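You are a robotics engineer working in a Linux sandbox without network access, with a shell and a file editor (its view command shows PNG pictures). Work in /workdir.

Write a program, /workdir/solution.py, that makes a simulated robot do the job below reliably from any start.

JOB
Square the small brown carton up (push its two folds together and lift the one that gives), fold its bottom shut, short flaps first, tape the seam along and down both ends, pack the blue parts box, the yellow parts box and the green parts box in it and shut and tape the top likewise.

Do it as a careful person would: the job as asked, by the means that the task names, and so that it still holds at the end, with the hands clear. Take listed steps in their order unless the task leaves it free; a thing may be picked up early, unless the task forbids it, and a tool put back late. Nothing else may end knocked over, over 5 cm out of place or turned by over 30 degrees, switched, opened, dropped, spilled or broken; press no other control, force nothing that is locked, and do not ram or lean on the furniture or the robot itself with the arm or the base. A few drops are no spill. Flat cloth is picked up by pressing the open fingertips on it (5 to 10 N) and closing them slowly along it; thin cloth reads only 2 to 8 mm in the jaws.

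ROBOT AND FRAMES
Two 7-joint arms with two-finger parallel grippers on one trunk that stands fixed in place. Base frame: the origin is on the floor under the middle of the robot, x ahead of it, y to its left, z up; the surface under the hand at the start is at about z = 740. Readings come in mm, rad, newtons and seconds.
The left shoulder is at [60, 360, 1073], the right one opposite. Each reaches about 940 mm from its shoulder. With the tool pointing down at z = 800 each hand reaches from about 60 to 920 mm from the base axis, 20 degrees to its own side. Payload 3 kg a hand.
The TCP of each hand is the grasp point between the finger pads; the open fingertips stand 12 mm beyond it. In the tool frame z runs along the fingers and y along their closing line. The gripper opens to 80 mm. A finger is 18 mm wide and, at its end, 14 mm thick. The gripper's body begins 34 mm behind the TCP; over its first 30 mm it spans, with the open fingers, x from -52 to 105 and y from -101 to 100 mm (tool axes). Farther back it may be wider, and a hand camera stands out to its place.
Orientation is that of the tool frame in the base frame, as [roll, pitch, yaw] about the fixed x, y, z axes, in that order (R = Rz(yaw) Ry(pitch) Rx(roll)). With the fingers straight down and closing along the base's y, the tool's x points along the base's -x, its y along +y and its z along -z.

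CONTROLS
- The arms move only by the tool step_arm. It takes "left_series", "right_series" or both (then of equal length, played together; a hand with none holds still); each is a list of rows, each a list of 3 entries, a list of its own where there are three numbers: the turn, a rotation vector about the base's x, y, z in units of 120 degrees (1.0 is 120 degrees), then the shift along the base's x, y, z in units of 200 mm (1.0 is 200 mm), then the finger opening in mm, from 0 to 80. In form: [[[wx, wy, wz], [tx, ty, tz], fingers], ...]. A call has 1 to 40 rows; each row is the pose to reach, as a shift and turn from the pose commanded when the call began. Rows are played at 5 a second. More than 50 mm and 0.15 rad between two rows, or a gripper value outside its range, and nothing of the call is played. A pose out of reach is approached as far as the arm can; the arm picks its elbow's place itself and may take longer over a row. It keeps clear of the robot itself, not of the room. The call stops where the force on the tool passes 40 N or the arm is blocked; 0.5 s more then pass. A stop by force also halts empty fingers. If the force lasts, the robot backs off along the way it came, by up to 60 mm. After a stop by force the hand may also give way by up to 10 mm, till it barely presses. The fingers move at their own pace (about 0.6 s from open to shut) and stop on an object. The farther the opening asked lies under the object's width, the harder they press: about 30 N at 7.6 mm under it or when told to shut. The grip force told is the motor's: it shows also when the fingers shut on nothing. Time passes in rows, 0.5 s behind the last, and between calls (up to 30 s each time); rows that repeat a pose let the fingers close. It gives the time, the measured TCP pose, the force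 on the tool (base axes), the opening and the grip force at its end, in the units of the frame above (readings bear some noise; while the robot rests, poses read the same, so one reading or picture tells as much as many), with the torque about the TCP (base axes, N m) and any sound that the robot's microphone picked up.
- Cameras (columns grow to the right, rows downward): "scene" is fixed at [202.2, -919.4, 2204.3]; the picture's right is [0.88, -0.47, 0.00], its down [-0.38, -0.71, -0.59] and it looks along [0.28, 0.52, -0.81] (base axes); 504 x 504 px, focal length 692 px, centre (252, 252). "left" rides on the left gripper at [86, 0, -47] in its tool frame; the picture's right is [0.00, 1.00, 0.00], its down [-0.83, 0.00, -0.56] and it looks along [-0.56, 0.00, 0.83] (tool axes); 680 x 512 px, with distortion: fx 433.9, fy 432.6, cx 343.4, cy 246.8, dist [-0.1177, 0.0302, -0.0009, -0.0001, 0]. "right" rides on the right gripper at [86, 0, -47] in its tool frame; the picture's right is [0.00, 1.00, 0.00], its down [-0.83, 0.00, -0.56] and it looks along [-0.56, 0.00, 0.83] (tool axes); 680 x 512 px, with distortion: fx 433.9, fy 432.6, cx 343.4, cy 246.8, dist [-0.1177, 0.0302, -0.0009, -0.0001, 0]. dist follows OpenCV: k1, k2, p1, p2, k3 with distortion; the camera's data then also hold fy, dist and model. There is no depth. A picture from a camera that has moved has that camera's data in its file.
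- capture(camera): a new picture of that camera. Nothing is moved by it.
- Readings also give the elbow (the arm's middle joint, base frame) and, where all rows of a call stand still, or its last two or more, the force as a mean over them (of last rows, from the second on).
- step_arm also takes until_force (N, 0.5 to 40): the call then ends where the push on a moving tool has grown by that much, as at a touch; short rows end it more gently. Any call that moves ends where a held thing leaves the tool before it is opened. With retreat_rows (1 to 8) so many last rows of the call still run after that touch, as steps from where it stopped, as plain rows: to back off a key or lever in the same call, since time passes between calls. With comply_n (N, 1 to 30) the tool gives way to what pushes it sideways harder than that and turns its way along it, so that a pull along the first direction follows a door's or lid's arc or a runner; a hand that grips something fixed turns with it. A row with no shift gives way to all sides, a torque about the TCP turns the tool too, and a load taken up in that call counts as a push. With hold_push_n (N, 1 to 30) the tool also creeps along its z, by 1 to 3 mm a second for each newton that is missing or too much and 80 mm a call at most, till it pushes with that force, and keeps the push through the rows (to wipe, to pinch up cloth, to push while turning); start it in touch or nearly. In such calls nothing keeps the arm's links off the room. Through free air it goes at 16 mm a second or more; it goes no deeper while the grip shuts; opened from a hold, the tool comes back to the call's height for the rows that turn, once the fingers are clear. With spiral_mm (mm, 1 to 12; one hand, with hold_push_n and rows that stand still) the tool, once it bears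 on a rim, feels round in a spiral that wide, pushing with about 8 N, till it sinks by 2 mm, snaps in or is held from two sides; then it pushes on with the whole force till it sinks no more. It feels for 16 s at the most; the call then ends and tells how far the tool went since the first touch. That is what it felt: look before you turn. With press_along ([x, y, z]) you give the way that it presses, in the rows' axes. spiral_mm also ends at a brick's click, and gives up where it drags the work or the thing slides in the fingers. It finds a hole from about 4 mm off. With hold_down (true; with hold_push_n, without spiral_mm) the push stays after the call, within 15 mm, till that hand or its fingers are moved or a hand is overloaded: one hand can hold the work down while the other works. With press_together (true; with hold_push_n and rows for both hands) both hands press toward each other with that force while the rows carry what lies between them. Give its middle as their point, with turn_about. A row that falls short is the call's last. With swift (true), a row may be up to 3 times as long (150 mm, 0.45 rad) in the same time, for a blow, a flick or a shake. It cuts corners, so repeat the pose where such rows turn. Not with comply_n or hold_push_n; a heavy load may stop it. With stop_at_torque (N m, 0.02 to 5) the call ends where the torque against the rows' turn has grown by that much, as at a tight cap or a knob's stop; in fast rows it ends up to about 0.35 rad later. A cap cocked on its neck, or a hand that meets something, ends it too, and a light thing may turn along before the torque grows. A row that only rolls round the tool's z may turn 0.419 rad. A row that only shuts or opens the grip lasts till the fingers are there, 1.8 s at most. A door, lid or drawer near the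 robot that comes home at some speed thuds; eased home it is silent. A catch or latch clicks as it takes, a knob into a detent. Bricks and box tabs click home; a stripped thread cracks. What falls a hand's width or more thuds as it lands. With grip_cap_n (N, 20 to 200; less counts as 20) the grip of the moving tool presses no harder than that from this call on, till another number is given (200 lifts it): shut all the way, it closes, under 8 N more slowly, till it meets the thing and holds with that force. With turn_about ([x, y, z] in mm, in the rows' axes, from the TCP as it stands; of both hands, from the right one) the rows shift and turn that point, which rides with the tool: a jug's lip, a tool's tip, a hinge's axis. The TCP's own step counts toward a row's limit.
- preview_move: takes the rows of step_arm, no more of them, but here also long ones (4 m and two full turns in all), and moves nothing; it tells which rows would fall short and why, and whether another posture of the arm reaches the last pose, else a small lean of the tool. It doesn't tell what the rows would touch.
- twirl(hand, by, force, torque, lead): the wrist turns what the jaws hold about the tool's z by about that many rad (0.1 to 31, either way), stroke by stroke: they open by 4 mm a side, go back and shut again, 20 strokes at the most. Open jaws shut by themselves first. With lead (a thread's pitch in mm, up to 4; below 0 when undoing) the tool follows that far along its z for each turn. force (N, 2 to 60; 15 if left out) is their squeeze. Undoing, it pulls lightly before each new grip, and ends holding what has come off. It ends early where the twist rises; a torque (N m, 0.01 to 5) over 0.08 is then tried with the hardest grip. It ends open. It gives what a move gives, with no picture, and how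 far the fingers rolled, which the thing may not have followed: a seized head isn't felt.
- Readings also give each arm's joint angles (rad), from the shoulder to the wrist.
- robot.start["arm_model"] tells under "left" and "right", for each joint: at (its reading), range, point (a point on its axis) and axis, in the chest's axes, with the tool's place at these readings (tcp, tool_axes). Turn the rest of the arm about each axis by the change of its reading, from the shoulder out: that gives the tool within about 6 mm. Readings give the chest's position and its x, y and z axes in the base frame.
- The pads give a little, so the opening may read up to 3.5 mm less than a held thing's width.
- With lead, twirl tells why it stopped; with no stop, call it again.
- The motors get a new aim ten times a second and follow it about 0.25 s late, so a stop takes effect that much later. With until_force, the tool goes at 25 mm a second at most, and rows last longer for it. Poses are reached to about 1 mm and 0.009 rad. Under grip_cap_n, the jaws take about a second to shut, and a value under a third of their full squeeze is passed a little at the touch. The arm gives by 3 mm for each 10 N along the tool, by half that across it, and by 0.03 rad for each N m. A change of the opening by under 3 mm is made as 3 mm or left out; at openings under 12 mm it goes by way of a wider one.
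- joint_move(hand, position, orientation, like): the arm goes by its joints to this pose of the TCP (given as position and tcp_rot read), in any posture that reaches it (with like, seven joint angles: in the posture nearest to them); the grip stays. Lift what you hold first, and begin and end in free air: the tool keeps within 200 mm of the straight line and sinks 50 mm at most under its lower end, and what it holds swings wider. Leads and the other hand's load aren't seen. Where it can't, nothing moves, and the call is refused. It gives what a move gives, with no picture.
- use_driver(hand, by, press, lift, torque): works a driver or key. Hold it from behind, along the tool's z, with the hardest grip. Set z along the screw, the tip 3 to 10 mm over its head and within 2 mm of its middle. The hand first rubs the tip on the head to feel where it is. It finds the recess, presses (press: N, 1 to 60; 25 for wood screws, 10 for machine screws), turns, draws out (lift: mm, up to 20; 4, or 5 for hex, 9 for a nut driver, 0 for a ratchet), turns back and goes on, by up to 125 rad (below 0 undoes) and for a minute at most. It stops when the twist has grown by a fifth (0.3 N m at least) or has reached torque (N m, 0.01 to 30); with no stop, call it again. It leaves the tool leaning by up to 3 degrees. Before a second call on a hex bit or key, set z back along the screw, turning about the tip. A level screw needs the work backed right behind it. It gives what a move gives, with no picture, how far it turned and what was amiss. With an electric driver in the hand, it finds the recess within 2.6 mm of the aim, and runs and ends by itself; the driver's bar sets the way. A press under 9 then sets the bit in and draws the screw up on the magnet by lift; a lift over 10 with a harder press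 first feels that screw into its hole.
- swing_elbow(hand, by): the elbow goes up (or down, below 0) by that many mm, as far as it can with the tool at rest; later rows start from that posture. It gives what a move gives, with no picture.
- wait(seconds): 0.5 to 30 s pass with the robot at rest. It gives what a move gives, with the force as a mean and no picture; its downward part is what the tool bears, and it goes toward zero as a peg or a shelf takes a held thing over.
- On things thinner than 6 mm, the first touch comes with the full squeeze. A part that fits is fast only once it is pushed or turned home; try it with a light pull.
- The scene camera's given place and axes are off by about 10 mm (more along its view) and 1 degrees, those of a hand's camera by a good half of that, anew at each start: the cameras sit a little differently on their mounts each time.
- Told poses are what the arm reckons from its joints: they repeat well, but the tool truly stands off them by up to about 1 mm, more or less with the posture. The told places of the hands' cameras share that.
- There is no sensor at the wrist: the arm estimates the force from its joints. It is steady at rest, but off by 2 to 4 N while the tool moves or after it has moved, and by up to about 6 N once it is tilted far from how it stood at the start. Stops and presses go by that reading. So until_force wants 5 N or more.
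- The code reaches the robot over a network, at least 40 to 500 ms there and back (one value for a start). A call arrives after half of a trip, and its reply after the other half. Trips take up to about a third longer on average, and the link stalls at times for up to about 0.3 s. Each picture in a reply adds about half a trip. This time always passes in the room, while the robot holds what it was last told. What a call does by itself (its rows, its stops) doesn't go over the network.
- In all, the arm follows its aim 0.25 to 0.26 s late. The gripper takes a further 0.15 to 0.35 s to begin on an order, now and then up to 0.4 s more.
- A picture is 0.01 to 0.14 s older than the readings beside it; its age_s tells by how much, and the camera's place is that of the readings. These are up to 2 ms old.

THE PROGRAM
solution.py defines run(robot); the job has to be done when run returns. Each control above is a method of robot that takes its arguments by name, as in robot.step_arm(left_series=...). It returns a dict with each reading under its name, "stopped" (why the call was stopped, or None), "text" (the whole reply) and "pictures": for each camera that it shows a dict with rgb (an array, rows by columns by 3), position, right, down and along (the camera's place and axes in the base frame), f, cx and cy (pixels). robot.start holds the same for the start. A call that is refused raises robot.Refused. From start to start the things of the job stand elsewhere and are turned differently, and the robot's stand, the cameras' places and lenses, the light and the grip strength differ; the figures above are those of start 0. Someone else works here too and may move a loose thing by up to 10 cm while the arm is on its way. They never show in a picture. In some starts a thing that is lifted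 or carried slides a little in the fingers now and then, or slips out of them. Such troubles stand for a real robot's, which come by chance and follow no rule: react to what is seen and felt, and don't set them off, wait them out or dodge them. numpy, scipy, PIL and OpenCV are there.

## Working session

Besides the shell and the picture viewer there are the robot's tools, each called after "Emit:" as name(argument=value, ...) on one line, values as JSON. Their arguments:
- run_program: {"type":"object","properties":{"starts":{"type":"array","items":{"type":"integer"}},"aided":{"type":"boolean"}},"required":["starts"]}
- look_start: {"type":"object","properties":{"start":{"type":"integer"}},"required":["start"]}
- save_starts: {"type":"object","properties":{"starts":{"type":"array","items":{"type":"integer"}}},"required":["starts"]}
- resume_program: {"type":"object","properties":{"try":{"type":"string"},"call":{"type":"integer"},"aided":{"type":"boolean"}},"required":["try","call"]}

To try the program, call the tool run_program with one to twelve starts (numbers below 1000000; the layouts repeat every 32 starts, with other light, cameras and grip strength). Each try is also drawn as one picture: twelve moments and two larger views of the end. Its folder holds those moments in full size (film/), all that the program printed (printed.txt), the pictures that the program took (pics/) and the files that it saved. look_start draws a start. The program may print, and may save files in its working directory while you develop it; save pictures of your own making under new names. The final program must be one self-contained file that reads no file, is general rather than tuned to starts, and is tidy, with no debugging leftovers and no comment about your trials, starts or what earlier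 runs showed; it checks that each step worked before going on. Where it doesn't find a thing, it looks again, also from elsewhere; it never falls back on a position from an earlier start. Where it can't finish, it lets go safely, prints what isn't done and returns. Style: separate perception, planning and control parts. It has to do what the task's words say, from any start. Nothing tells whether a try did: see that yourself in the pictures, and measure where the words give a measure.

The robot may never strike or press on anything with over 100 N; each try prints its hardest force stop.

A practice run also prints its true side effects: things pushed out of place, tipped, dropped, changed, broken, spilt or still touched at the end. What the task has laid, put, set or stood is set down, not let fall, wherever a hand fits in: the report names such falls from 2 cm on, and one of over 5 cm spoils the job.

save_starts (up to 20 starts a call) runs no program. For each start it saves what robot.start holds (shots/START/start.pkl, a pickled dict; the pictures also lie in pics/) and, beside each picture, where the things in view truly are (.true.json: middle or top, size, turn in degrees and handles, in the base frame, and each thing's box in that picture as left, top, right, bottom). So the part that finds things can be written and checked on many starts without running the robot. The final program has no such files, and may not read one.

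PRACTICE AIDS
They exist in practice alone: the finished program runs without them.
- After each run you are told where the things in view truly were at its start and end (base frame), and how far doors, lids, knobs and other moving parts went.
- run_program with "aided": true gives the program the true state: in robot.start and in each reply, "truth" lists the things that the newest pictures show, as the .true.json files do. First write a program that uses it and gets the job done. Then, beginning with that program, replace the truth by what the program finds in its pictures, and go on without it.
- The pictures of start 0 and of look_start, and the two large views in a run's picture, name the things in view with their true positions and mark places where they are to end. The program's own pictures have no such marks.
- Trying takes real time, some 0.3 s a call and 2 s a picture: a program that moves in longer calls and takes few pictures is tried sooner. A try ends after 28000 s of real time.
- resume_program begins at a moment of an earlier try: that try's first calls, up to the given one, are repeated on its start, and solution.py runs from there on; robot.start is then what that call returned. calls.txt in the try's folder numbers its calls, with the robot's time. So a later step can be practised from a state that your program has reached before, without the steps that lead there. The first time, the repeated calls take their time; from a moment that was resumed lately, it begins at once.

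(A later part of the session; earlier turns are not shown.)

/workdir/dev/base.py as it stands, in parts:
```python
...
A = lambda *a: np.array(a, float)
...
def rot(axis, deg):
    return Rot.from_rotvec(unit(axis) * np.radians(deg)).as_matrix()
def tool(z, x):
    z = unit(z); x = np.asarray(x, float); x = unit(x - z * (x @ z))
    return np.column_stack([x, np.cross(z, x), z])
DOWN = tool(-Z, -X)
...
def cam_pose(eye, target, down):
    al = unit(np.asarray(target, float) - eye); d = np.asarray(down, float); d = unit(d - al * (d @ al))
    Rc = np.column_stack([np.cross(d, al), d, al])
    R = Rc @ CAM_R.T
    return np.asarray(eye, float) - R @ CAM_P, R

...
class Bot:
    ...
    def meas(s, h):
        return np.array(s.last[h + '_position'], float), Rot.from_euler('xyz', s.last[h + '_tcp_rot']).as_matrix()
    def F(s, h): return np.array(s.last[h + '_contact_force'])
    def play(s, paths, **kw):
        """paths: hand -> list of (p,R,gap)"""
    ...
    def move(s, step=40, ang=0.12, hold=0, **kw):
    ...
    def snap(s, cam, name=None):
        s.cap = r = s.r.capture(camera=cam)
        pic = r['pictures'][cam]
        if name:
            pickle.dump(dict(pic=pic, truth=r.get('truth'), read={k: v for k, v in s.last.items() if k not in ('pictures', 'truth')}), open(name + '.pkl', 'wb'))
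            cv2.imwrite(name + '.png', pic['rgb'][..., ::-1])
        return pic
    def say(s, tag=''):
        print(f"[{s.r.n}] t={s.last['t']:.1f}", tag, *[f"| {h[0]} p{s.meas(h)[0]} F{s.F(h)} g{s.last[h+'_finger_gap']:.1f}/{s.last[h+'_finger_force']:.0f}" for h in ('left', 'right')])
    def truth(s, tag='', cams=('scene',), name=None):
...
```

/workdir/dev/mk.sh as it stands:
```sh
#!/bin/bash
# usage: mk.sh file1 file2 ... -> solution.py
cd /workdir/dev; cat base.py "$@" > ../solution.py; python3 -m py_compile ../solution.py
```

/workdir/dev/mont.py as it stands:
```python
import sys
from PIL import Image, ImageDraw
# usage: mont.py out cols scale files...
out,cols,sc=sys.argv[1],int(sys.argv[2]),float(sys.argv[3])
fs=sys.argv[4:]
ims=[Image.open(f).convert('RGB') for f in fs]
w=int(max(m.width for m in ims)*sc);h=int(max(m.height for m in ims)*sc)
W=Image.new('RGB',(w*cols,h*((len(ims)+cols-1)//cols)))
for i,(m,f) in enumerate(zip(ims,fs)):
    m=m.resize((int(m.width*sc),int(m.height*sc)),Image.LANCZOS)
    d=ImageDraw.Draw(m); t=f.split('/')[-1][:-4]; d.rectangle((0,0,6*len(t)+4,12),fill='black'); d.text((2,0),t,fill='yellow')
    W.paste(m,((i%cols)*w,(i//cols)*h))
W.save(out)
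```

View /workdir/pics/m.png

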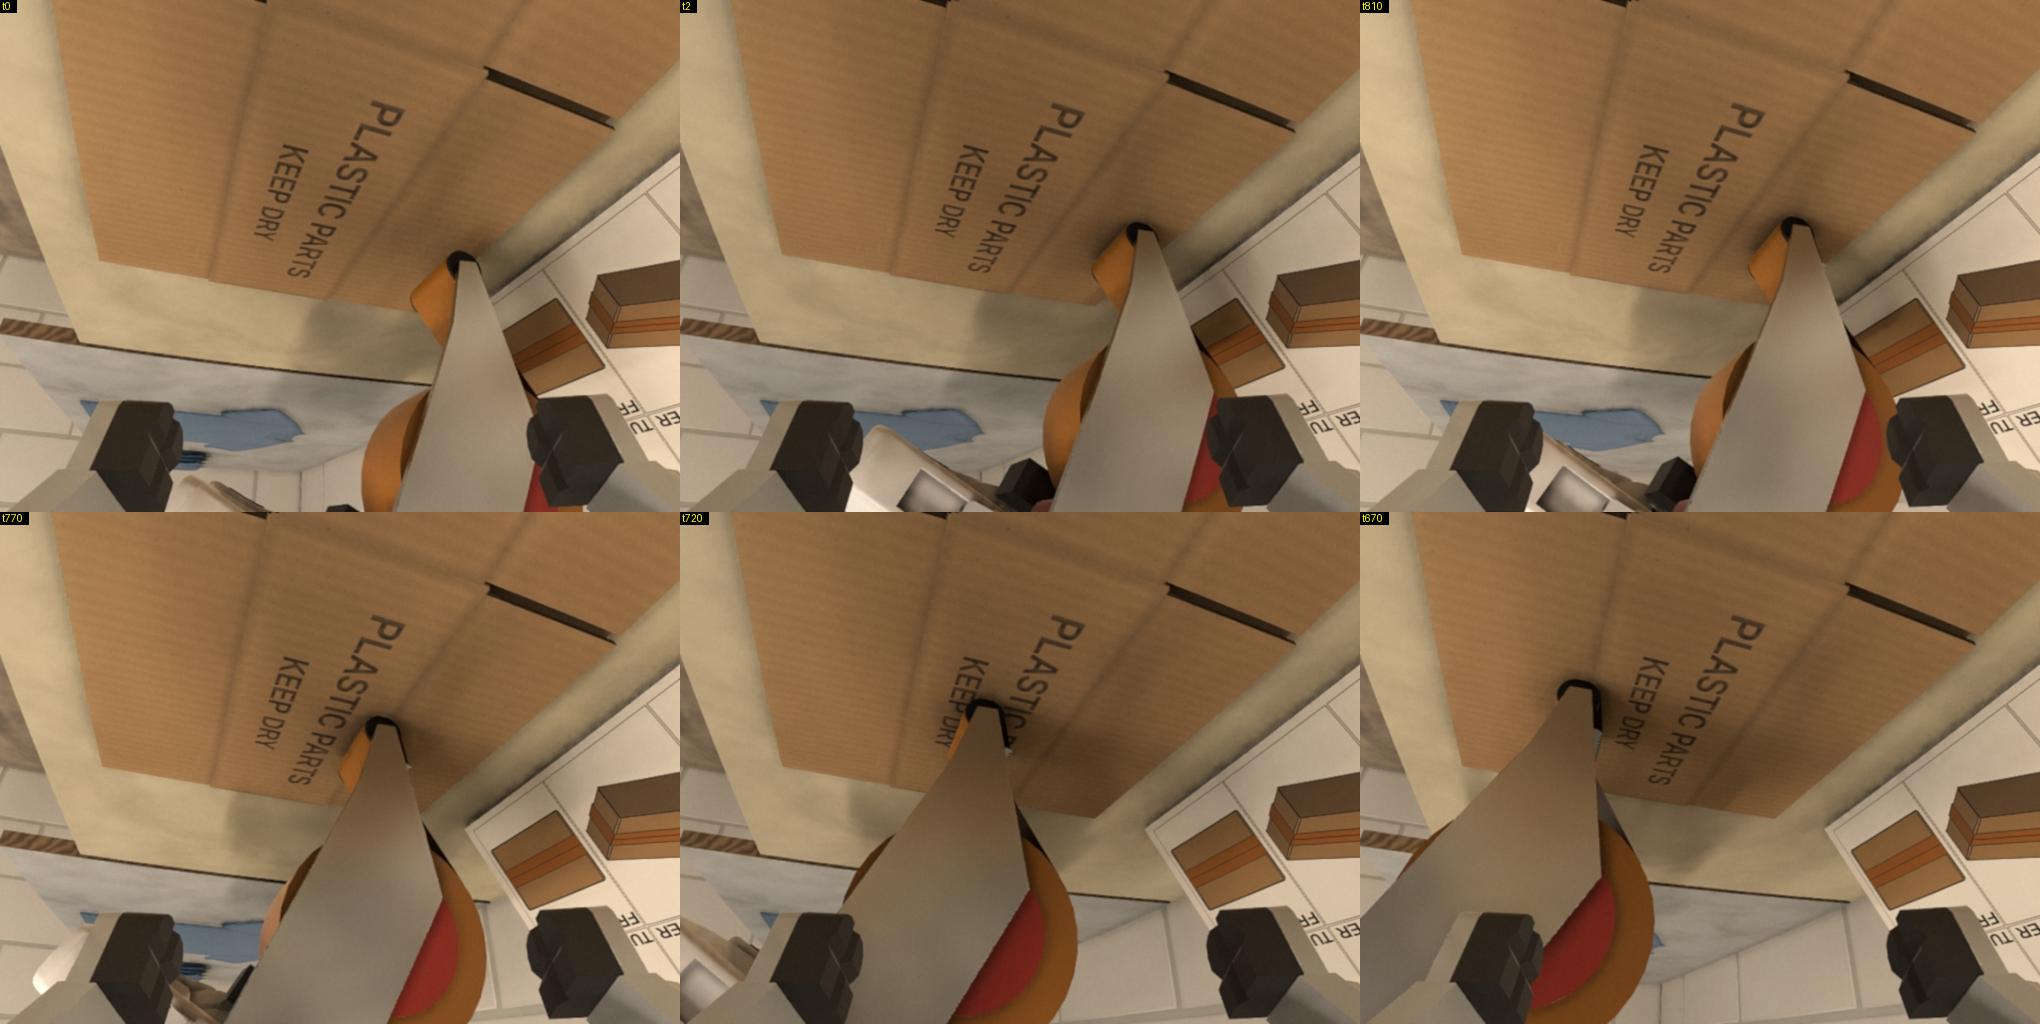

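```bash
cd /workdir; cat > dev/e4.py <<'E'
ROLL = A(-190, -33, 0)
def gp(r, a):
    R = rot(Y, a) @ rot(X, 90) @ DOWN
    return (np.asarray(r, float) - R @ ROLL, R, 0)
def run(robot):
    b = Bot(robot, 25)
    def st(tag):
        p, R = b.meas('right'); print(tag, b.r.n, 'roller', p + R @ ROLL, 'F', b.F('right'), 'M', b.last['right_moment'], 'gap', b.last['right_finger_gap'])
    b.move(right=gp((670, -280, 800), 60), left=cam_pose(A(640, 120, 1000), A(740, -220, 770), Z))
    for y, a, z, xs in ((-190, 80, 758, (760, 690)), (-110, 95, 760, (760, 690)), (-340, 45, 750, (690, 780))):
        b.move(right=[gp((xs[0], y, 800), a), gp((xs[0], y, 772), a)], hold=1)
        b.move(right=gp((xs[0], y, z), a), step=3, hold=5); st('press')
        b.move(right=gp((xs[1], y, z), a), step=5); st('pull')
        b.move(right=gp((xs[1], y, 800), a), step=8); st('up')
        b.snap('left', f'u{a}')
    b.move(right=(A(550,-450,1050),))
    b.move(left=cam_pose(A(600, -100, 1000), A(730, -220, 750), X))
    b.snap('left', 'u')
E
dev/mk.sh e4.py
```

```text
(no output)
```

Emit:
resume_program(try="013_start10", call=25, aided=true)

```text
start 10: the program ran to its end; ended at 82 s after 19 calls; force stops 0; side effects: pc gun is still touched; picture: runs/014_start10/film.png
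truly, at the start (base frame, mm): small brown carton middle [730.0, -100.0, 742.0], turned -90.0 degrees; blue parts box middle [915.0, 106.0, 760.0], turned 109.0 degrees; small brown carton inside top [685.0, -100.0, 828.0], turned -90.0 degrees; yellow parts box middle [658.0, 217.0, 760.0], turned 137.0 degrees; green parts box middle [815.0, 119.0, 760.0], turned 89.0 degrees; small brown carton back bottom flap middle [636.0, -270.0, 752.0], turned to 0.0 degrees (shut 90.0, open 0.0); small brown carton right bottom flap middle [640.0, -305.0, 745.0], turned to -0.0 degrees (shut 90.0, open 0.0); small brown carton back wall middle [730.0, -270.0, 752.0], turned to 178.0 degrees (shut 90.0, open 0.0); small brown carton right wall middle [730.0, -305.0, 745.0], turned to 2.0 degrees (shut 90.0, open 0.0); small brown carton front bottom flap middle [636.0, -100.0, 742.0], turned to 0.0 degrees (shut 90.0, open 0.0); small brown carton left bottom flap middle [640.0, -65.0, 749.0], turned to 0.0 degrees (shut 90.0, open 0.0); red button middle [640.0, 380.0, 746.0], turned -90.0 degrees; small brown carton back top flap middle [824.0, -270.0, 752.0], turned to 0.0 degrees (shut 90.0, open 0.0); small brown carton right top flap middle [820.0, -305.0, 745.0], turned to -0.0 degrees (shut 90.0, open 0.0); cream shaft socket middle [633.0, 459.0, 750.0], turned -80.0 degrees; small brown carton left wall middle [730.0, -65.0, 749.0], turned to 2.0 degrees (shut 90.0, open 0.0)
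truly, at the end (base frame, mm): small brown carton middle [730.0, -100.0, 742.0], turned -90.0 degrees; blue parts box middle [915.0, 106.0, 760.0], turned 109.0 degrees; small brown carton inside top [685.0, -100.0, 828.0], turned -90.0 degrees; yellow parts box middle [658.0, 217.0, 760.0], turned 137.0 degrees; green parts box middle [815.0, 119.0, 760.0], turned 89.0 degrees; red tape gun middle [597.0, -449.0, 1024.0], turned 1.0 degrees; small brown carton front bottom flap middle [636.0, -100.0, 742.0], turned to 0.1 degrees (shut 90.0, open 0.0); small brown carton left bottom flap middle [640.0, -65.0, 749.0], turned to 0.0 degrees (shut 90.0, open 0.0); small brown carton left wall middle [730.0, -65.0, 749.0], turned to 2.0 degrees (shut 90.0, open 0.0); small brown carton back bottom flap middle [636.0, -270.0, 751.0], turned to 0.3 degrees (shut 90.0, open 0.0); small brown carton back wall middle [730.0, -270.0, 752.0], turned to 178.0 degrees (shut 90.0, open 0.0); small brown carton left top flap middle [820.0, -65.0, 749.0], turned to 0.0 degrees (shut 90.0, open 0.0); small brown carton front top flap middle [824.0, -100.0, 742.0], turned to 0.1 degrees (shut 90.0, open 0.0); small brown carton right wall middle [730.0, -305.0, 745.0], turned to 2.0 degrees (shut 90.0, open 0.0); small brown carton back top flap middle [824.0, -270.0, 751.0], turned to 0.3 degrees (shut 90.0, open 0.0); small brown carton right top flap middle [820.0, -305.0, 745.0], turned to 0.0 degrees (shut 90.0, open 0.0)
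truly, parts that move: small brown carton back bottom flap turns from 90 (shut) to 0 (open) degrees: 0 at the start, 0 to 0.3 on the way, 0.3 at the end; small brown carton right bottom flap turns from 90 (shut) to 0 (open) degrees: -0 at the start, -0 to -0 on the way, -0 at the end; small brown carton back wall turns from 90 (shut) to 0 (open) degrees: 178 at the start, 178 to 178 on the way, 178 at the end; small brown carton right wall turns from 90 (shut) to 0 (open) degrees: 2 at the start, 2 to 2 on the way, 2 at the end; small brown carton front bottom flap turns from 90 (shut) to 0 (open) degrees: 0 at the start, 0 to 0.1 on the way, 0.1 at the end; small brown carton left bottom flap turns from 90 (shut) to 0 (open) degrees: 0 at the start, 0 to 0 on the way, 0 at the end; small brown carton back top flap turns from 90 (shut) to 0 (open) degrees: 0 at the start, 0 to 0.4 on the way, 0.3 at the end; small brown carton right top flap turns from 90 (shut) to 0 (open) degrees: -0 at the start, -0 to -0 on the way, 0 at the end
  off right [ 760.7 -189.5  959.5] [ 759.5 -190.   950.8]
press 28 roller [ 756.8 -190.   766.7] F [-1.1  0.9 19. ] M [-0.37, 0.58, -0.06] gap 21.8
  off right [ 691.6 -189.6  959.4] [ 689.5 -190.   950.8]
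pull 29 roller [ 692.1 -189.5  766.6] F [ 0.6  2.3 18.9] M [0.01, -0.2, -0.25] gap 21.8
up 30 roller [ 685.6 -190.4  798.6] F [-0.4  2.5 -5.5] M [0.04, 0.25, -0.13] gap 21.8
press 33 roller [ 754.9 -109.6  765.7] F [0.1 3.2 5.6] M [-0.09, 0.63, -0.06] gap 21.8
pull 34 roller [ 685.  -109.1  765.3] F [0.3 3.2 7.7] M [-0.08, 0.72, -0.23] gap 21.8
up 35 roller [ 685.6 -109.9  799.3] F [-1.5  2.2 -5.6] M [-0.04, 0.2, -0.25] gap 21.8
press 38 roller [ 692.9 -338.9  753.6] F [-1.3  3.5  6.6] M [-0.04, -0.81, -0.03] gap 23.0
pull 39 roller [ 782.  -338.8  753.2] F [-2.1  1.1  4.8] M [0.06, -0.59, -0.21] gap 23.0
up 40 roller [ 774.7 -340.5  794.3] F [-1.2  2.3 -6.1] M [0.1, 0.46, -0.17] gap 21.8
```

```bash
cd /workdir/runs/014_start10; python3 ../../dev/mont.py ../../pics/m.png 2 1 u80.png u95.png u45.png u.png
```

```text
(no output)
```

View /workdir/pics/m.png

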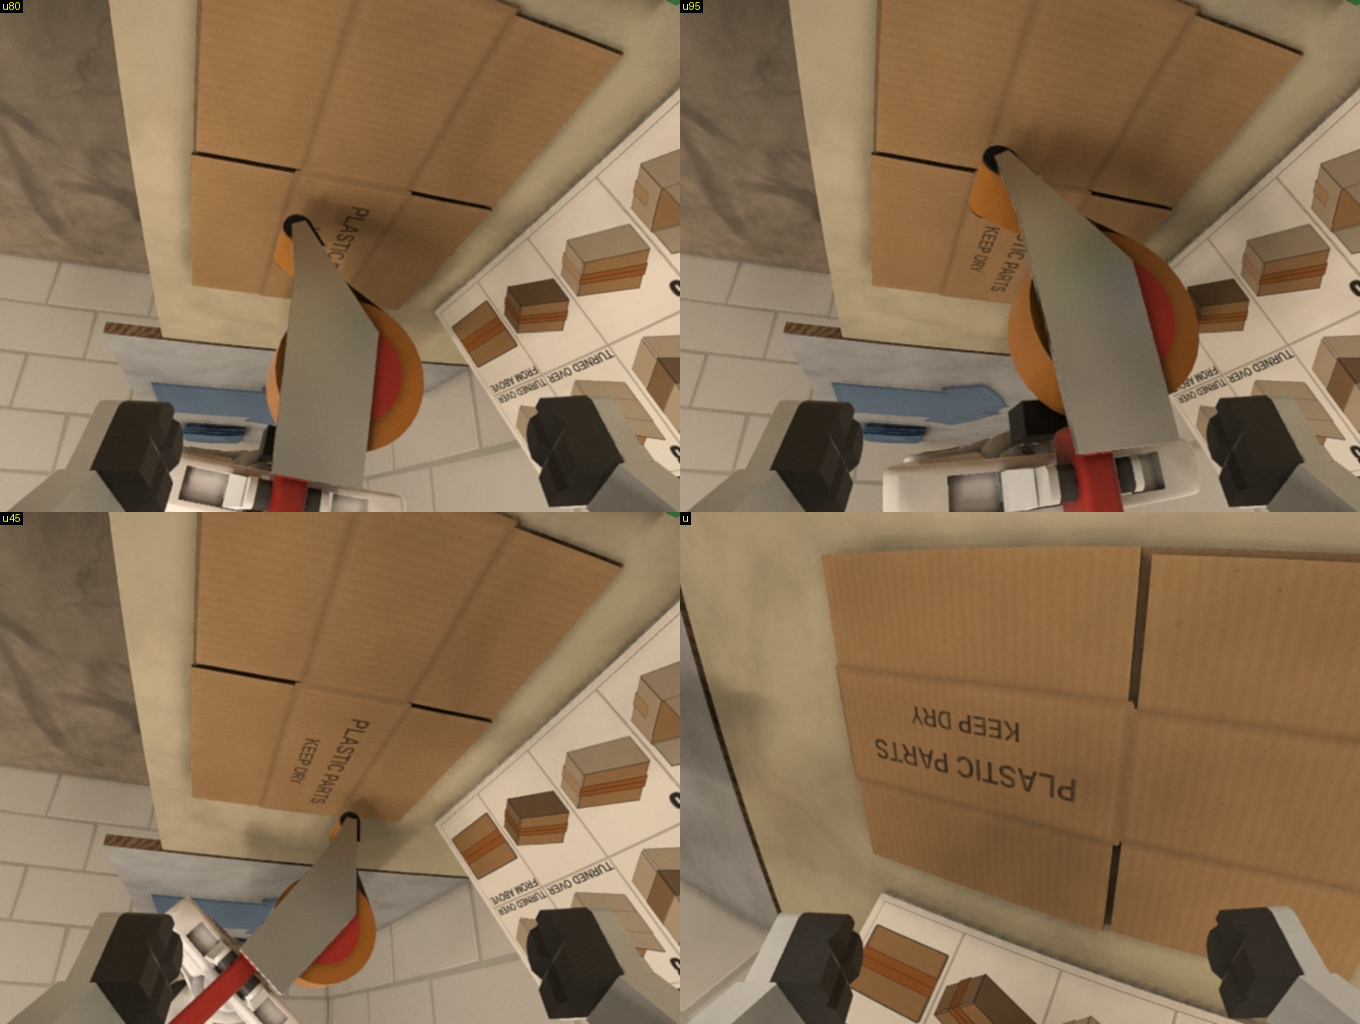

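```bash
cd /workdir; cat > dev/e2.py <<'E'
def run(robot):
    b = Bot(robot, 30)
    RR = tool(-Z, -Y); RL = tool(A(0, -0.05, -1), Y)
    p0 = A(720, -380, 761.5)
    arc = lambda a, o: p0 + A(0, 170 * (1 - np.cos(a)) + o, 170 * (np.sin(a) - np.sin(np.radians(2))))
    b.cmd['right'] = (arc(np.radians(40), -5), RR); b.cmd['left'] = (A(700, 29, 753), RL); b.gap['left'] = 12
    yB = -219
    def right(th):
        a = np.radians(th)
        ov = np.interp(th, [41, 56, 80, 86], [4, 4, 47, 50])
        top = 746.9 + 170 * np.sin(a)
        y = yB - 170 * np.cos(a) if th < 90 else yB + (170 * np.sin(a) - 48) * np.tan(a - np.pi / 2)
        return (A(720, y - 9 + np.interp(th, [41, 60, 90], [7, 4, 0]), top + 12 - ov), RR, 30)
    def left(th):
        a = np.radians(min(th, 86))
        return (A(700, 29 + max(0, 42 - 49 / np.tan(a)) + np.interp(th, [86, 100, 130], [0, 60, 150]), 753 + np.interp(th, [50, 60, 90, 130], [0, 3, 3, 100])), RL, 12)
    prev = 41
    for th in (50, 60, 70, 80, 86, 95, 105, 115, 122):
        ths = np.linspace(prev, th, 6)[1:]; prev = th
        b.play({'right': [right(t) for t in ths], 'left': [left(t) for t in ths]}); b.say(f'th {th}')
        b.truth(th)
        if b.last['stopped']: break
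    p = b.cmd['right'][0]
    b.move(right=[(p + A(0, -40, 30),), (p + A(0, -110, 45),), (p + A(0, -130, 100),)], step=10); b.say('away')
    b.truth('away', name='sq')
    b.r.wait(seconds=10)
    b.truth('away')
    print(b.cap['truth'])
E
dev/mk.sh e2.py
```

```text
(no output)
```

Emit:
resume_program(try="010_start10", call=30, aided=true)

```text
start 10: the program ran to its end; ended at 51 s after 12 calls; force stops 1, the hardest at 42 N; side effects: none; picture: runs/015_start10/film.png
truly, at the start (base frame, mm): small brown carton middle [730.0, -100.0, 742.0], turned -90.0 degrees; blue parts box middle [915.0, 106.0, 760.0], turned 109.0 degrees; small brown carton inside top [685.0, -100.0, 828.0], turned -90.0 degrees; yellow parts box middle [658.0, 217.0, 760.0], turned 137.0 degrees; green parts box middle [815.0, 119.0, 760.0], turned 89.0 degrees; small brown carton back bottom flap middle [636.0, -270.0, 752.0], turned to 0.0 degrees (shut 90.0, open 0.0); small brown carton right bottom flap middle [640.0, -305.0, 745.0], turned to -0.0 degrees (shut 90.0, open 0.0); small brown carton back wall middle [730.0, -270.0, 752.0], turned to 178.0 degrees (shut 90.0, open 0.0); small brown carton right wall middle [730.0, -305.0, 745.0], turned to 2.0 degrees (shut 90.0, open 0.0); small brown carton front bottom flap middle [636.0, -100.0, 742.0], turned to 0.0 degrees (shut 90.0, open 0.0); small brown carton left bottom flap middle [640.0, -65.0, 749.0], turned to 0.0 degrees (shut 90.0, open 0.0); red button middle [640.0, 380.0, 746.0], turned -90.0 degrees; small brown carton back top flap middle [824.0, -270.0, 752.0], turned to 0.0 degrees (shut 90.0, open 0.0); small brown carton right top flap middle [820.0, -305.0, 745.0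], turned to -0.0 degrees (shut 90.0, open 0.0); cream shaft socket middle [633.0, 459.0, 750.0], turned -80.0 degrees; small brown carton left wall middle [730.0, -65.0, 749.0], turned to 2.0 degrees (shut 90.0, open 0.0)
truly, at the end (base frame, mm): small brown carton middle [732.0, -66.0, 742.0], turned -89.0 degrees; blue parts box middle [915.0, 106.0, 760.0], turned 109.0 degrees; small brown carton inside top [688.0, -67.0, 828.0], turned -89.0 degrees; yellow parts box middle [658.0, 217.0, 760.0], turned 137.0 degrees; green parts box middle [815.0, 119.0, 760.0], turned 89.0 degrees; small brown carton left wall middle [732.0, -29.0, 764.0], turned to 12.7 degrees (shut 90.0, open 0.0); small brown carton left bottom flap middle [642.0, -30.0, 764.0], turned to 0.0 degrees (shut 90.0, open 0.0); small brown carton front bottom flap middle [639.0, -68.0, 742.0], turned to 0.2 degrees (shut 90.0, open 0.0); small brown carton left top flap middle [822.0, -28.0, 764.0], turned to 0.0 degrees (shut 90.0, open 0.0); small brown carton front top flap middle [826.0, -65.0, 742.0], turned to 0.0 degrees (shut 90.0, open 0.0); red tape gun middle [754.0, -523.0, 769.0], turned 5.0 degrees; small brown carton right wall middle [736.0, -270.0, 760.0], turned to 12.7 degrees (shut 90.0, open 0.0); small brown carton back wall middle [735.0, -232.0, 783.0], turned to 167.3 degrees (shut 90.0, open 0.0); small brown carton right bottom flap middle [646.0, -271.0, 760.0], turned to -0.0 degrees (shut 90.0, open 0.0); small brown carton back bottom flap middle [641.0, -234.0, 783.0], turned to 0.0 degrees (shut 90.0, open 0.0); small brown carton right top flap middle [825.0, -268.0, 760.0], turned to -0.0 degrees (shut 90.0, open 0.0)
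truly, parts that move: small brown carton back bottom flap turns from 90 (shut) to 0 (open) degrees: 0 at the start, 0 to 0 on the way, 0 at the end; small brown carton right bottom flap turns from 90 (shut) to 0 (open) degrees: -0 at the start, -0 to -0 on the way, -0 at the end; small brown carton back wall turns from 90 (shut) to 0 (open) degrees: 178 at the start, 122.1 to 178 on the way, 167.3 at the end; small brown carton right wall turns from 90 (shut) to 0 (open) degrees: 2 at the start, 2 to 57.9 on the way, 12.7 at the end; small brown carton front bottom flap turns from 90 (shut) to 0 (open) degrees: 0 at the start, 0 to 0.2 on the way, 0.2 at the end; small brown carton left bottom flap turns from 90 (shut) to 0 (open) degrees: 0 at the start, 0 to 0 on the way, 0 at the end; small brown carton back top flap turns from 90 (shut) to 0 (open) degrees: 0 at the start, 0 to 0 on the way, 0 at the end; small brown carton right top flap turns from 90 (shut) to 0 (open) degrees: -0 at the start, -0 to -0 on the way, -0 at the end
[608.0, -57.0, 770.0]], 'moves': 'turns', 'axis': [0.01, -0.98, 0.22], 'pivot': [685.0, -30.0, 764.0], 'now': 0.0, 'shut_open': [90.0, 0.0]}, {'name': 'small brown carton front bottom flap', 'centre': [639.0, -68.0, 742.0], 'handles': [[603.0, -29.0, 742.0]], 'moves': 'turns', 'axis': [-0.01, 1.0, 0.0], 'pivot': [682.0, -67.0, 742.0], 'now': 0.2, 'shut_open': [90.0, 0.0]}, {'name': 'small brown carton left top flap', 'centre': [822.0, -28.0, 764.0], 'handles': [[857.0, -27.0, 764.0]], 'moves': 'turns', 'axis': [-0.01, 0.98, -0.22], 'pivot': [779.0, -28.0, 764.0], 'now': 0.0, 'shut_open': [90.0, 0.0]}, {'name': 'small brown carton front top flap', 'centre': [826.0, -65.0, 742.0], 'handles': [[861.0, -65.0, 742.0]], 'moves': 'turns', 'axis':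 [0.01, -1.0, 0.0], 'pivot': [783.0, -66.0, 742.0], 'now': 0.0, 'shut_open': [90.0, 0.0]}, {'name': 'red tape gun', 'centre': [754.0, -523.0, 769.0], 'size': [307.0, 125.0, 58.0], 'yaw': 5.0, 'tilt': 0, 'foot_top_z': [740.0, 798.0], 'handles': [[662.0, -548.0, 769.0]]}, {'name': 'small brown carton right wall', 'centre': [736.0, -270.0, 760.0], 'moves': 'turns', 'axis': [-1.0, -0.01, 0.0], 'pivot': [734.0, -186.0, 743.0], 'now': 12.7, 'shut_open': [90.0, 0.0]}, {'name': 'small brown carton back wall', 'centre': [735.0, -232.0, 783.0], 'moves': 'turns', 'axis': [-1.0, -0.01, 0.0], 'pivot': [737.0, -352.0, 781.0], 'now': 167.3, 'shut_open': [90.0, 0.0]}, {'name': 'small brown carton right bottom flap', 'centre': [646.0, -271.0, 760.0], 'handles': [[610.0, -245.0, 754.0]], 'moves': 'turns', 'axis': [-0.01, 0.98, -0.22], 'pivot': [689.0, -270.0, 760.0], 'now': -0.0, 'shut_open': [90.0, 0.0]}, {'name': 'small brown carton back bottom flap', 'centre': [641.0, -234.0, 783.0], 'handles': [[607.0, -273.0, 783.0]], 'moves': 'turns', 'axis': [0.01, -1.0, 0.0], 'pivot': [684.0, -233.0, 783.0], 'now': 0.0, 'shut_open': [90.0, 0.0]}, {'name': 'small brown carton right top flap', 'centre': [825.0, -268.0, 760.0], 'handles': [[860.0, -268.0, 760.0]], 'moves': 'turns', 'axis': [0.01, -0.98, 0.22], 'pivot': [782.0, -269.0, 760.0], 'now': -0.0, 'shut_open': [90.0, 0.0]}, {'name': 'small brown carton back top flap', 'centre': [829.0, -231.0, 783.0], 'handles': [[864.0, -230.0, 783.0]], 'moves': 'turns', 'axis': [-0.01, 1.0, 0.0], 'pivot': [786.0, -231.0, 783.0], 'now': 0.0, 'shut_open': [90.0, 0.0]}, {'name': 'leaflet', 'centre': [1024.0, -185.0, 873.0], 'size': [420.0, 193.0, 265.0], 'yaw': -90.0, 'tilt': 0, 'foot_top_z': [740.0, 1005.0]}]
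```

```bash
cd /workdir/runs/015_start10; cut -c1-220 printed.txt | head -20
```

```text
[31] t=29.1 th 50 | l p[700.1  33.2 752.2] F[ 0.6  7.4 -1.7] g12.5/0 | r p[ 720.5 -335.6  887.4] F[-0.1 -5.3  3.1] g29.8/0
   T 50 [729.0, -98.0, 742.0] yaw -89.0 tilt 0 bbf=0 btf=0 bw=129 fbf=0 ftf=0 lbf=0 ltf=0 lw=51 rbf=-0 rtf=-0 rw=51
[33] t=31.1 th 60 | l p[700.4  43.4 757.5] F[0.  3.3 3.7] g12.5/0 | r p[ 720.6 -312.9  897.1] F[ 0.6 -6.3  3.2] g30.1/0
   T 60 [729.0, -88.0, 742.0] yaw -90.0 tilt 0 bbf=0 btf=0 bw=124 fbf=0 ftf=0 lbf=0 ltf=0 lw=56 rbf=-0 rtf=-0 rw=56
  off right [ 722.1 -294.5  899.7] [ 720.  -283.5  889.6]
[35] t=33.2 th 70 | l p[701.8  56.2 760.1] F[-0.2  8.4  6.4] g12.5/0 | r p[ 722.1 -294.5  899.7] F[ -1.3 -18.1  17. ] g30.1/0
   T 70 [731.0, -74.0, 742.0] yaw -89.0 tilt 0 bbf=0 btf=0 bw=122 fbf=0 ftf=0 lbf=0 ltf=0 lw=58 rbf=-0 rtf=-0 rw=58
  extra ['stops so far: 1, the hardest at 42 N']
  stopped: stopped in row 5 (right hand): the force on the tool passed its limit at 42 N (the readings are from after the
[37] t=35.1 th 80 | l p[703.7  64.9 760.6] F[-0.9  4.6  1.6] g12.5/0 | r p[ 725.  -284.9  900.4] F[ 1.2 -3.1  0.2] g29.8/0
   T 80 [732.0, -65.0, 742.0] yaw -89.0 tilt 0 bbf=0 btf=0 bw=122 fbf=0 ftf=0 lbf=0 ltf=0 lw=58 rbf=-0 rtf=-0 rw=58
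  extra ['stops so far: 1, the hardest at 42 N']
[39] t=40.0 away | l p[703.3  63.9 759.5] F[-0.1  0.2 -2.3] g12.5/0 | r p[ 725.  -413.  1000.5] F[ 1.3 -0.7 -1.9] g30.1/0
   T away [732.0, -66.0, 742.0] yaw -89.0 tilt 0 bbf=0 btf=0 bw=167 fbf=0 ftf=0 lbf=0 ltf=0 lw=13 rbf=-0 rtf=-0 rw=13
   T away [732.0, -66.0, 742.0] yaw -89.0 tilt 0 bbf=0 btf=0 bw=167 fbf=0 ftf=0 lbf=0 ltf=0 lw=13 rbf=-0 rtf=-0 rw=13
[{'name': 'small brown carton', 'centre': [732.0, -66.0, 742.0], 'size': [240.0, 101.0, 4.0], 'yaw': -89.0, 'tilt': 0, 'foot_top_z': [740.0, 743.0]}, {'name': 'yellow parts box', 'centre': [658.0, 217.0, 760.0], 'size': 
```

```bash
cd /workdir; cat > dev/e2.py <<'E'
def run(robot):
    b = Bot(robot, 30)
    RR = tool(-Z, -Y); RL = tool(A(0, -0.05, -1), Y)
    p0 = A(720, -380, 761.5)
    arc = lambda a, o: p0 + A(0, 170 * (1 - np.cos(a)) + o, 170 * (np.sin(a) - np.sin(np.radians(2))))
    b.cmd['right'] = (arc(np.radians(40), -5), RR); b.cmd['left'] = (A(700, 29, 753), RL); b.gap['left'] = 12
    yB = -219
    def right(th):
        a = np.radians(th)
        top = 746.9 + 170 * np.sin(a)
        y = yB - 170 * np.cos(a)
        return (A(720, y - 9 + np.interp(th, [41, 60, 90], [7, 6, 5]), top + 12 - np.interp(th, [41, 90], [4, 7])), RR, 30)
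    def left(th):
        a = np.radians(th)
        return (A(700, 29 + max(0, 39 - 49 / np.tan(a)) + np.interp(th, [90, 100], [0, 8]), 753 + np.interp(th, [50, 60], [0, 2])), RL, 12)
    prev = 41
    for th in (50, 60, 70, 80, 86, 92, 98, 80, 60):
        ths = np.linspace(prev, th, 6)[1:]; prev = th
        b.play({'right': [right(t) for t in ths], 'left': [left(t) for t in ths]} if th != 80 or b.r.n < 40 else {'right': [right(t) for t in ths]}); b.say(f'th {th}')
        b.truth(th)
        if b.last['stopped']: break
        if th == 80 and b.r.n > 42: break
    p = b.cmd['right'][0]
    b.move(right=[(p + A(0, -40, 0),), (p + A(0, -110, -25),), (p + A(0, -160, -25),)], step=10); b.say('away')
    b.truth('away', name='sq')
    b.r.wait(seconds=10)
    b.truth('away')
E
dev/mk.sh e2.py
```

```text
(no output)
```

Emit:
resume_program(try="010_start10", call=30, aided=true)

```text
start 10: the program ran to its end; ended at 60 s after 20 calls; force stops 0; side effects: none; picture: runs/016_start10/film.png
truly, at the start (base frame, mm): small brown carton middle [730.0, -100.0, 742.0], turned -90.0 degrees; blue parts box middle [915.0, 106.0, 760.0], turned 109.0 degrees; small brown carton inside top [685.0, -100.0, 828.0], turned -90.0 degrees; yellow parts box middle [658.0, 217.0, 760.0], turned 137.0 degrees; green parts box middle [815.0, 119.0, 760.0], turned 89.0 degrees; small brown carton back bottom flap middle [636.0, -270.0, 752.0], turned to 0.0 degrees (shut 90.0, open 0.0); small brown carton right bottom flap middle [640.0, -305.0, 745.0], turned to -0.0 degrees (shut 90.0, open 0.0); small brown carton back wall middle [730.0, -270.0, 752.0], turned to 178.0 degrees (shut 90.0, open 0.0); small brown carton right wall middle [730.0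, -305.0, 745.0], turned to 2.0 degrees (shut 90.0, open 0.0); small brown carton front bottom flap middle [636.0, -100.0, 742.0], turned to 0.0 degrees (shut 90.0, open 0.0); small brown carton left bottom flap middle [640.0, -65.0, 749.0], turned to 0.0 degrees (shut 90.0, open 0.0); red button middle [640.0, 380.0, 746.0], turned -90.0 degrees; small brown carton back top flap middle [824.0, -270.0, 752.0], turned to 0.0 degrees (shut 90.0, open 0.0); small brown carton right top flap middle [820.0, -305.0, 745.0], turned to -0.0 degrees (shut 90.0, open 0.0); cream shaft socket middle [633.0, 459.0, 750.0], turned -80.0 degrees; small brown carton left wall middle [730.0, -65.0, 749.0], turned to 2.0 degrees (shut 90.0, open 0.0)
truly, at the end (base frame, mm): small brown carton middle [730.0, -97.0, 742.0], turned -90.0 degrees; green parts box middle [815.0, 119.0, 760.0], turned 89.0 degrees; small brown carton left wall middle [729.0, -46.0, 794.0], turned to 35.1 degrees (shut 90.0, open 0.0); small brown carton left bottom flap middle [639.0, -46.0, 794.0], turned to 0.0 degrees (shut 90.0, open 0.0); small brown carton right wall middle [730.0, -288.0, 791.0], turned to 35.1 degrees (shut 90.0, open 0.0); red tape gun middle [754.0, -523.0, 769.0], turned 5.0 degrees; small brown carton left top flap middle [819.0, -45.0, 794.0], turned to 0.0 degrees (shut 90.0, open 0.0); small brown carton right bottom flap middle [640.0, -288.0, 791.0], turned to -0.0 degrees (shut 90.0, open 0.0); small brown carton back wall middle [730.0, -236.0, 843.0], turned to 144.9 degrees (shut 90.0, open 0.0); small brown carton front bottom flap middle [636.0, -98.0, 742.0], turned to 0.1 degrees (shut 90.0, open 0.0); small brown carton right top flap middle [820.0, -287.0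, 791.0], turned to -0.0 degrees (shut 90.0, open 0.0); small brown carton back bottom flap middle [636.0, -236.0, 843.0], turned to 0.0 degrees (shut 90.0, open 0.0); small brown carton back top flap middle [824.0, -236.0, 843.0], turned to 0.0 degrees (shut 90.0, open 0.0); small brown carton front top flap middle [823.0, -97.0, 742.0], turned to 0.0 degrees (shut 90.0, open 0.0); leaflet middle [1024.0, -185.0, 873.0], turned -90.0 degrees
truly, parts that move: small brown carton back bottom flap turns from 90 (shut) to 0 (open) degrees: 0 at the start, 0 to 0 on the way, 0 at the end; small brown carton right bottom flap turns from 90 (shut) to 0 (open) degrees: -0 at the start, -0 to -0 on the way, -0 at the end; small brown carton back wall turns from 90 (shut) to 0 (open) degrees: 178 at the start, 80.7 to 178 on the way, 144.9 at the end; small brown carton right wall turns from 90 (shut) to 0 (open) degrees: 2 at the start, 2 to 99.3 on the way, 35.1 at the end; small brown carton front bottom flap turns from 90 (shut) to 0 (open) degrees: 0 at the start, 0 to 0.1 on the way, 0.1 at the end; small brown carton left bottom flap turns from 90 (shut) to 0 (open) degrees: 0 at the start, 0 to 0 on the way, 0 at the end; small brown carton back top flap turns from 90 (shut) to 0 (open) degrees: 0 at the start, 0 to 0 on the way, 0 at the end; small brown carton right top flap turns from 90 (shut) to 0 (open) degrees: -0 at the start, -0 to -0 on the way, -0 at the end
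[31] t=29.1 th 50 | l p[700.8  33.9 752.1] F[ 0.2 10.3  0.3] g12.5/0 | r p[ 720.4 -334.9  887.3] F[ 0.5 -6.   4.1] g30.1/0
   T 50 [730.0, -97.0, 742.0] yaw -90.0 tilt 0 bbf=0 btf=0 bw=129 fbf=0 ftf=0 lbf=0 ltf=0 lw=51 rbf=-0 rtf=-0 rw=51
[33] t=31.1 th 60 | l p[700.9  40.3 757.1] F[-0.6  3.3  5.6] g12.5/0 | r p[ 720.3 -311.5  903.1] F[ 0.2 -6.4  2.5] g30.1/0
   T 60 [729.0, -96.0, 742.0] yaw -90.0 tilt 0 bbf=0 btf=0 bw=120 fbf=0 ftf=0 lbf=0 ltf=0 lw=60 rbf=-0 rtf=-0 rw=60
[35] t=33.2 th 70 | l p[701.2  51.9 758.3] F[-0.4  5.8  4.9] g12.5/0 | r p[ 720.3 -285.1  915.4] F[-0.3 -6.4  4.2] g30.1/0
   T 70 [730.0, -96.0, 742.0] yaw -90.0 tilt 0 bbf=0 btf=0 bw=110 fbf=0 ftf=0 lbf=0 ltf=0 lw=70 rbf=-0 rtf=-0 rw=70
[37] t=35.3 th 80 | l p[701.7  62.7 759.3] F[-2.   8.3  6.7] g12.5/0 | r p[ 720.7 -256.3  923.4] F[ 0.5 -5.9  5.7] g30.1/0
   T 80 [730.0, -96.0, 742.0] yaw -89.0 tilt 0 bbf=0 btf=0 bw=100 fbf=0 ftf=0 lbf=0 ltf=0 lw=80 rbf=-0 rtf=-0 rw=80
  off left [702.1  69.3 759.5] [700.   64.6 755. ]
[39] t=37.3 th 86 | l p[702.1  69.3 759.5] F[-2.2 10.6  6.1] g12.5/0 | r p[ 721.  -238.4  925.7] F[ 0.4 -7.5  5.5] g30.1/0
   T 86 [730.0, -97.0, 742.0] yaw -89.0 tilt 0 bbf=0 btf=0 bw=94 fbf=0 ftf=0 lbf=0 ltf=0 lw=86 rbf=-0 rtf=-0 rw=86
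[41] t=39.4 th 92 | l p[701.7  75.2 757.3] F[-0.1  7.4  3.2] g12.5/0 | r p[ 720.9 -220.2  926.1] F[-0.5 -4.8  6.8] g29.8/0
   T 92 [730.0, -100.0, 742.0] yaw -89.0 tilt 0 bbf=0 btf=0 bw=87 fbf=0 ftf=0 lbf=0 ltf=0 lw=93 rbf=-0 rtf=-0 rw=93
[43] t=41.5 th 98 | l p[701.1  84.7 755.7] F[0.5 7.5 1.2] g12.5/0 | r p[ 720.8 -202.3  924.4] F[-0.1 -4.   6. ] g29.8/0
   T 98 [730.0, -100.0, 742.0] yaw -89.0 tilt 0 bbf=0 btf=0 bw=81 fbf=0 ftf=0 lbf=0 ltf=0 lw=99 rbf=-0 rtf=-0 rw=99
[45] t=43.5 th 80 | l p[699.8  81.  755.2] F[ 0.  -0.3  0.5] g12.5/0 | r p[ 721.3 -253.1  924.7] F[ 1.9 -1.7  8.4] g29.8/0
   T 80 [730.0, -100.0, 742.0] yaw -89.0 tilt 0 bbf=0 btf=0 bw=98 fbf=0 ftf=0 lbf=0 ltf=0 lw=82 rbf=-0 rtf=-0 rw=82
[47] t=48.0 away | l p[700.   81.1 755. ] F[ 0.2  0.3 -0.1] g12.5/0 | r p[ 719.7 -412.9  894.6] F[ 0.5  0.  -0.5] g30.1/0
   T away [730.0, -97.0, 742.0] yaw -90.0 tilt 0 bbf=0 btf=0 bw=145 fbf=0 ftf=0 lbf=0 ltf=0 lw=35 rbf=-0 rtf=-0 rw=35
   T away [730.0, -97.0, 742.0] yaw -90.0 tilt 0 bbf=0 btf=0 bw=145 fbf=0 ftf=0 lbf=0 ltf=0 lw=35 rbf=-0 rtf=-0 rw=35
```

```bash
cd /workdir; cat > dev/e2.py <<'E'
def run(robot):
    b = Bot(robot, 43)
    RR = tool(-Z, -Y); RL = tool(A(0, -0.05, -1), Y)
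    b.gap['left'] = 12
    yB = -219
    def right(th):
        a = np.radians(th)
        top = 746.9 + 170 * np.sin(a)
        y = yB - 170 * np.cos(a)
        return (A(720, y - 9 + np.interp(th, [41, 60, 90, 100, 140], [7, 6, 5, 2, -4]), top + 12 - np.interp(th, [41, 90], [4, 7])), RR, 30)
    p = right(98)[0]; b.cmd['right'] = (p + A(0, 2.4, 0), RR)
    b.move(left=[(A(700, 130, 790),), (A(650, 280, 950),)]); b.say('left away')
    b.truth('la')
    prev = 98
    for th in (110, 120, 130, 140, 120, 100, 90):
        ths = np.linspace(prev, th, 6)[1:]; prev = th
        b.play({'right': [right(t) for t in ths]}); b.say(f'th {th}')
        b.truth(th)
        if b.last['stopped']: break
    p = b.cmd['right'][0]
    b.move(right=[(p + A(0, -40, 0),), (p + A(0, -110, -25),), (p + A(0, -160, 25),)], step=10); b.say('away')
    b.truth('away', name='sq')
    b.r.wait(seconds=10)
    b.truth('away')
E
dev/mk.sh e2.py
```

```text
(no output)
```

Emit:
resume_program(try="016_start10", call=43, aided=true)

```text
start 10: the program ran to its end; ended at 75 s after 20 calls; force stops 0; side effects: none; picture: runs/017_start10/film.png
truly, at the start (base frame, mm): small brown carton middle [730.0, -100.0, 742.0], turned -90.0 degrees; blue parts box middle [915.0, 106.0, 760.0], turned 109.0 degrees; small brown carton inside top [685.0, -100.0, 828.0], turned -90.0 degrees; yellow parts box middle [658.0, 217.0, 760.0], turned 137.0 degrees; green parts box middle [815.0, 119.0, 760.0], turned 89.0 degrees; small brown carton back bottom flap middle [636.0, -270.0, 752.0], turned to 0.0 degrees (shut 90.0, open 0.0); small brown carton right bottom flap middle [640.0, -305.0, 745.0], turned to -0.0 degrees (shut 90.0, open 0.0); small brown carton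 back wall middle [730.0, -270.0, 752.0], turned to 178.0 degrees (shut 90.0, open 0.0); small brown carton right wall middle [730.0, -305.0, 745.0], turned to 2.0 degrees (shut 90.0, open 0.0); small brown carton front bottom flap middle [636.0, -100.0, 742.0], turned to 0.0 degrees (shut 90.0, open 0.0); small brown carton left bottom flap middle [640.0, -65.0, 749.0], turned to 0.0 degrees (shut 90.0, open 0.0); red button middle [640.0, 380.0, 746.0], turned -90.0 degrees; small brown carton back top flap middle [824.0, -270.0, 752.0], turned to 0.0 degrees (shut 90.0, open 0.0); small brown carton right top flap middle [820.0, -305.0, 745.0], turned to -0.0 degrees (shut 90.0, open 0.0); cream shaft socket middle [633.0, 459.0, 750.0], turned -80.0 degrees; small brown carton left wall middle [730.0, -65.0, 749.0], turned to 2.0 degrees (shut 90.0, open 0.0)
truly, at the end (base frame, mm): small brown carton middle [732.0, -108.0, 742.0], turned -90.0 degrees; small brown carton right wall middle [731.0, -275.0, 814.0], turned to 57.2 degrees (shut 90.0, open 0.0); small brown carton right bottom flap middle [641.0, -275.0, 814.0], turned to -0.0 degrees (shut 90.0, open 0.0); small brown carton back wall middle [732.0, -200.0, 888.0], turned to 122.8 degrees (shut 90.0, open 0.0); small brown carton right top flap middle [821.0, -276.0, 814.0], turned to -0.0 degrees (shut 90.0, open 0.0); small brown carton back bottom flap middle [638.0, -199.0, 888.0], turned to 0.0 degrees (shut 90.0, open 0.0); small brown carton back top flap middle [825.0, -200.0, 888.0], turned to 0.0 degrees (shut 90.0, open 0.0); red tape gun middle [754.0, -523.0, 769.0], turned 5.0 degrees; small brown carton left bottom flap middle [643.0, -32.0, 816.0], turned to 0.0 degrees (shut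 90.0, open 0.0); small brown carton left wall middle [732.0, -32.0, 816.0], turned to 57.2 degrees (shut 90.0, open 0.0); small brown carton front bottom flap middle [638.0, -107.0, 742.0], turned to 0.3 degrees (shut 90.0, open 0.0); small brown carton front top flap middle [826.0, -108.0, 742.0], turned to 0.1 degrees (shut 90.0, open 0.0); leaflet middle [1024.0, -185.0, 873.0], turned -90.0 degrees; small brown carton left top flap middle [822.0, -33.0, 816.0], turned to 0.0 degrees (shut 90.0, open 0.0)
truly, parts that move: small brown carton back bottom flap turns from 90 (shut) to 0 (open) degrees: 0 at the start, 0 to 0 on the way, 0 at the end; small brown carton right bottom flap turns from 90 (shut) to 0 (open) degrees: -0 at the start, -0 to -0 on the way, -0 at the end; small brown carton back wall turns from 90 (shut) to 0 (open) degrees: 178 at the start, 45 to 178 on the way, 122.8 at the end; small brown carton right wall turns from 90 (shut) to 0 (open) degrees: 2 at the start, 2 to 135.1 on the way, 57.2 at the end; small brown carton front bottom flap turns from 90 (shut) to 0 (open) degrees: 0 at the start, 0 to 0.3 on the way, 0.3 at the end; small brown carton left bottom flap turns from 90 (shut) to 0 (open) degrees: 0 at the start, 0 to 0 on the way, 0 at the end; small brown carton back top flap turns from 90 (shut) to 0 (open) degrees: 0 at the start, 0 to 0 on the way, 0 at the end; small brown carton right top flap turns from 90 (shut) to 0 (open) degrees: -0 at the start, -0 to -0 on the way, -0 at the end
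[44] t=43.8 left away | l p[647.9 276.2 948.6] F[ 0.8  0.  -0.6] g12.5/0 | r p[ 720.4 -199.7  924. ] F[0.1 0.8 4.1] g30.1/0
   T la [730.0, -101.0, 742.0] yaw -89.0 tilt 0 bbf=0 btf=0 bw=80 fbf=0 ftf=0 lbf=0 ltf=0 lw=100 rbf=-0 rtf=-0 rw=100
[46] t=45.9 th 110 | l p[648.2 276.7 949.6] F[ 1.1 -1.3  0.4] g12.5/0 | r p[ 720.4 -169.   915.9] F[-0.7  1.8  6.8] g29.8/0
   T 110 [730.0, -101.0, 742.0] yaw -89.0 tilt 0 bbf=0 btf=0 bw=69 fbf=0 ftf=0 lbf=0 ltf=0 lw=111 rbf=-0 rtf=-0 rw=111
[48] t=47.9 th 120 | l p[648.2 276.7 949.6] F[ 1.3 -1.3 -0.1] g12.5/0 | r p[ 720.3 -142.5  903.2] F[-1.9  2.6  5.5] g29.8/0
   T 120 [730.0, -101.0, 742.0] yaw -89.0 tilt 0 bbf=0 btf=0 bw=59 fbf=0 ftf=0 lbf=0 ltf=0 lw=121 rbf=-0 rtf=-0 rw=121
[50] t=50.0 th 130 | l p[648.3 276.7 949.5] F[ 1.5 -0.9  0.2] g12.5/0 | r p[ 719.6 -121.   883.5] F[1.8 1.6 2.1] g30.1/1
   T 130 [730.0, -107.0, 742.0] yaw -90.0 tilt 0 bbf=0 btf=0 bw=47 fbf=0 ftf=0 lbf=0 ltf=0 lw=133 rbf=-0 rtf=-0 rw=133
  off right [ 723.6 -107.5  878.4] [ 720.  -101.8  861.2]
[52] t=52.0 th 140 | l p[647.9 276.2 949.8] F[ 0.7 -0.2 -0.8] g12.5/0 | r p[ 723.6 -107.5  878.4] F[ -2.8 -11.6  28.7] g29.8/0
   T 140 [734.0, -99.0, 742.0] yaw -90.0 tilt 0 bbf=0 btf=0 bw=45 fbf=0 ftf=0 lbf=0 ltf=0 lw=135 rbf=-0 rtf=-0 rw=135
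[54] t=54.1 th 120 | l p[648.7 276.1 948.8] F[ 0.3  0.6 -0.2] g12.5/0 | r p[ 719.4 -144.6  899.4] F[1.7 0.8 0.8] g30.1/0
   T 120 [730.0, -110.0, 742.0] yaw -90.0 tilt 0 bbf=0 btf=0 bw=56 fbf=0 ftf=0 lbf=0 ltf=0 lw=124 rbf=-0 rtf=-0 rw=124
[56] t=56.2 th 100 | l p[648.6 276.1 948.9] F[0.1 0.9 0.2] g12.5/0 | r p[ 719.6 -197.2  921.8] F[-0.1  0.5  4.1] g30.1/0
   T 100 [731.0, -110.0, 742.0] yaw -90.0 tilt 0 bbf=0 btf=0 bw=75 fbf=0 ftf=0 lbf=0 ltf=0 lw=105 rbf=-0 rtf=-0 rw=105
[58] t=58.2 th 90 | l p[648.5 276.1 948.9] F[0.  0.8 0.2] g12.5/0 | r p[ 720.  -223.3  925.6] F[-1.   0.   5.2] g29.8/0
   T 90 [731.0, -110.0, 742.0] yaw -90.0 tilt 0 bbf=0 btf=0 bw=84 fbf=0 ftf=0 lbf=0 ltf=0 lw=96 rbf=-0 rtf=-0 rw=96
[60] t=63.3 away | l p[648.7 276.  948.8] F[ 0.1  0.9 -0.2] g12.5/0 | r p[ 720.1 -383.4  947.1] F[ 0.4  0.3 -1.3] g30.1/0
   T away [732.0, -108.0, 742.0] yaw -90.0 tilt 0 bbf=0 btf=0 bw=123 fbf=0 ftf=0 lbf=0 ltf=0 lw=57 rbf=-0 rtf=-0 rw=57
   T away [732.0, -108.0, 742.0] yaw -90.0 tilt 0 bbf=0 btf=0 bw=123 fbf=0 ftf=0 lbf=0 ltf=0 lw=57 rbf=-0 rtf=-0 rw=57
```

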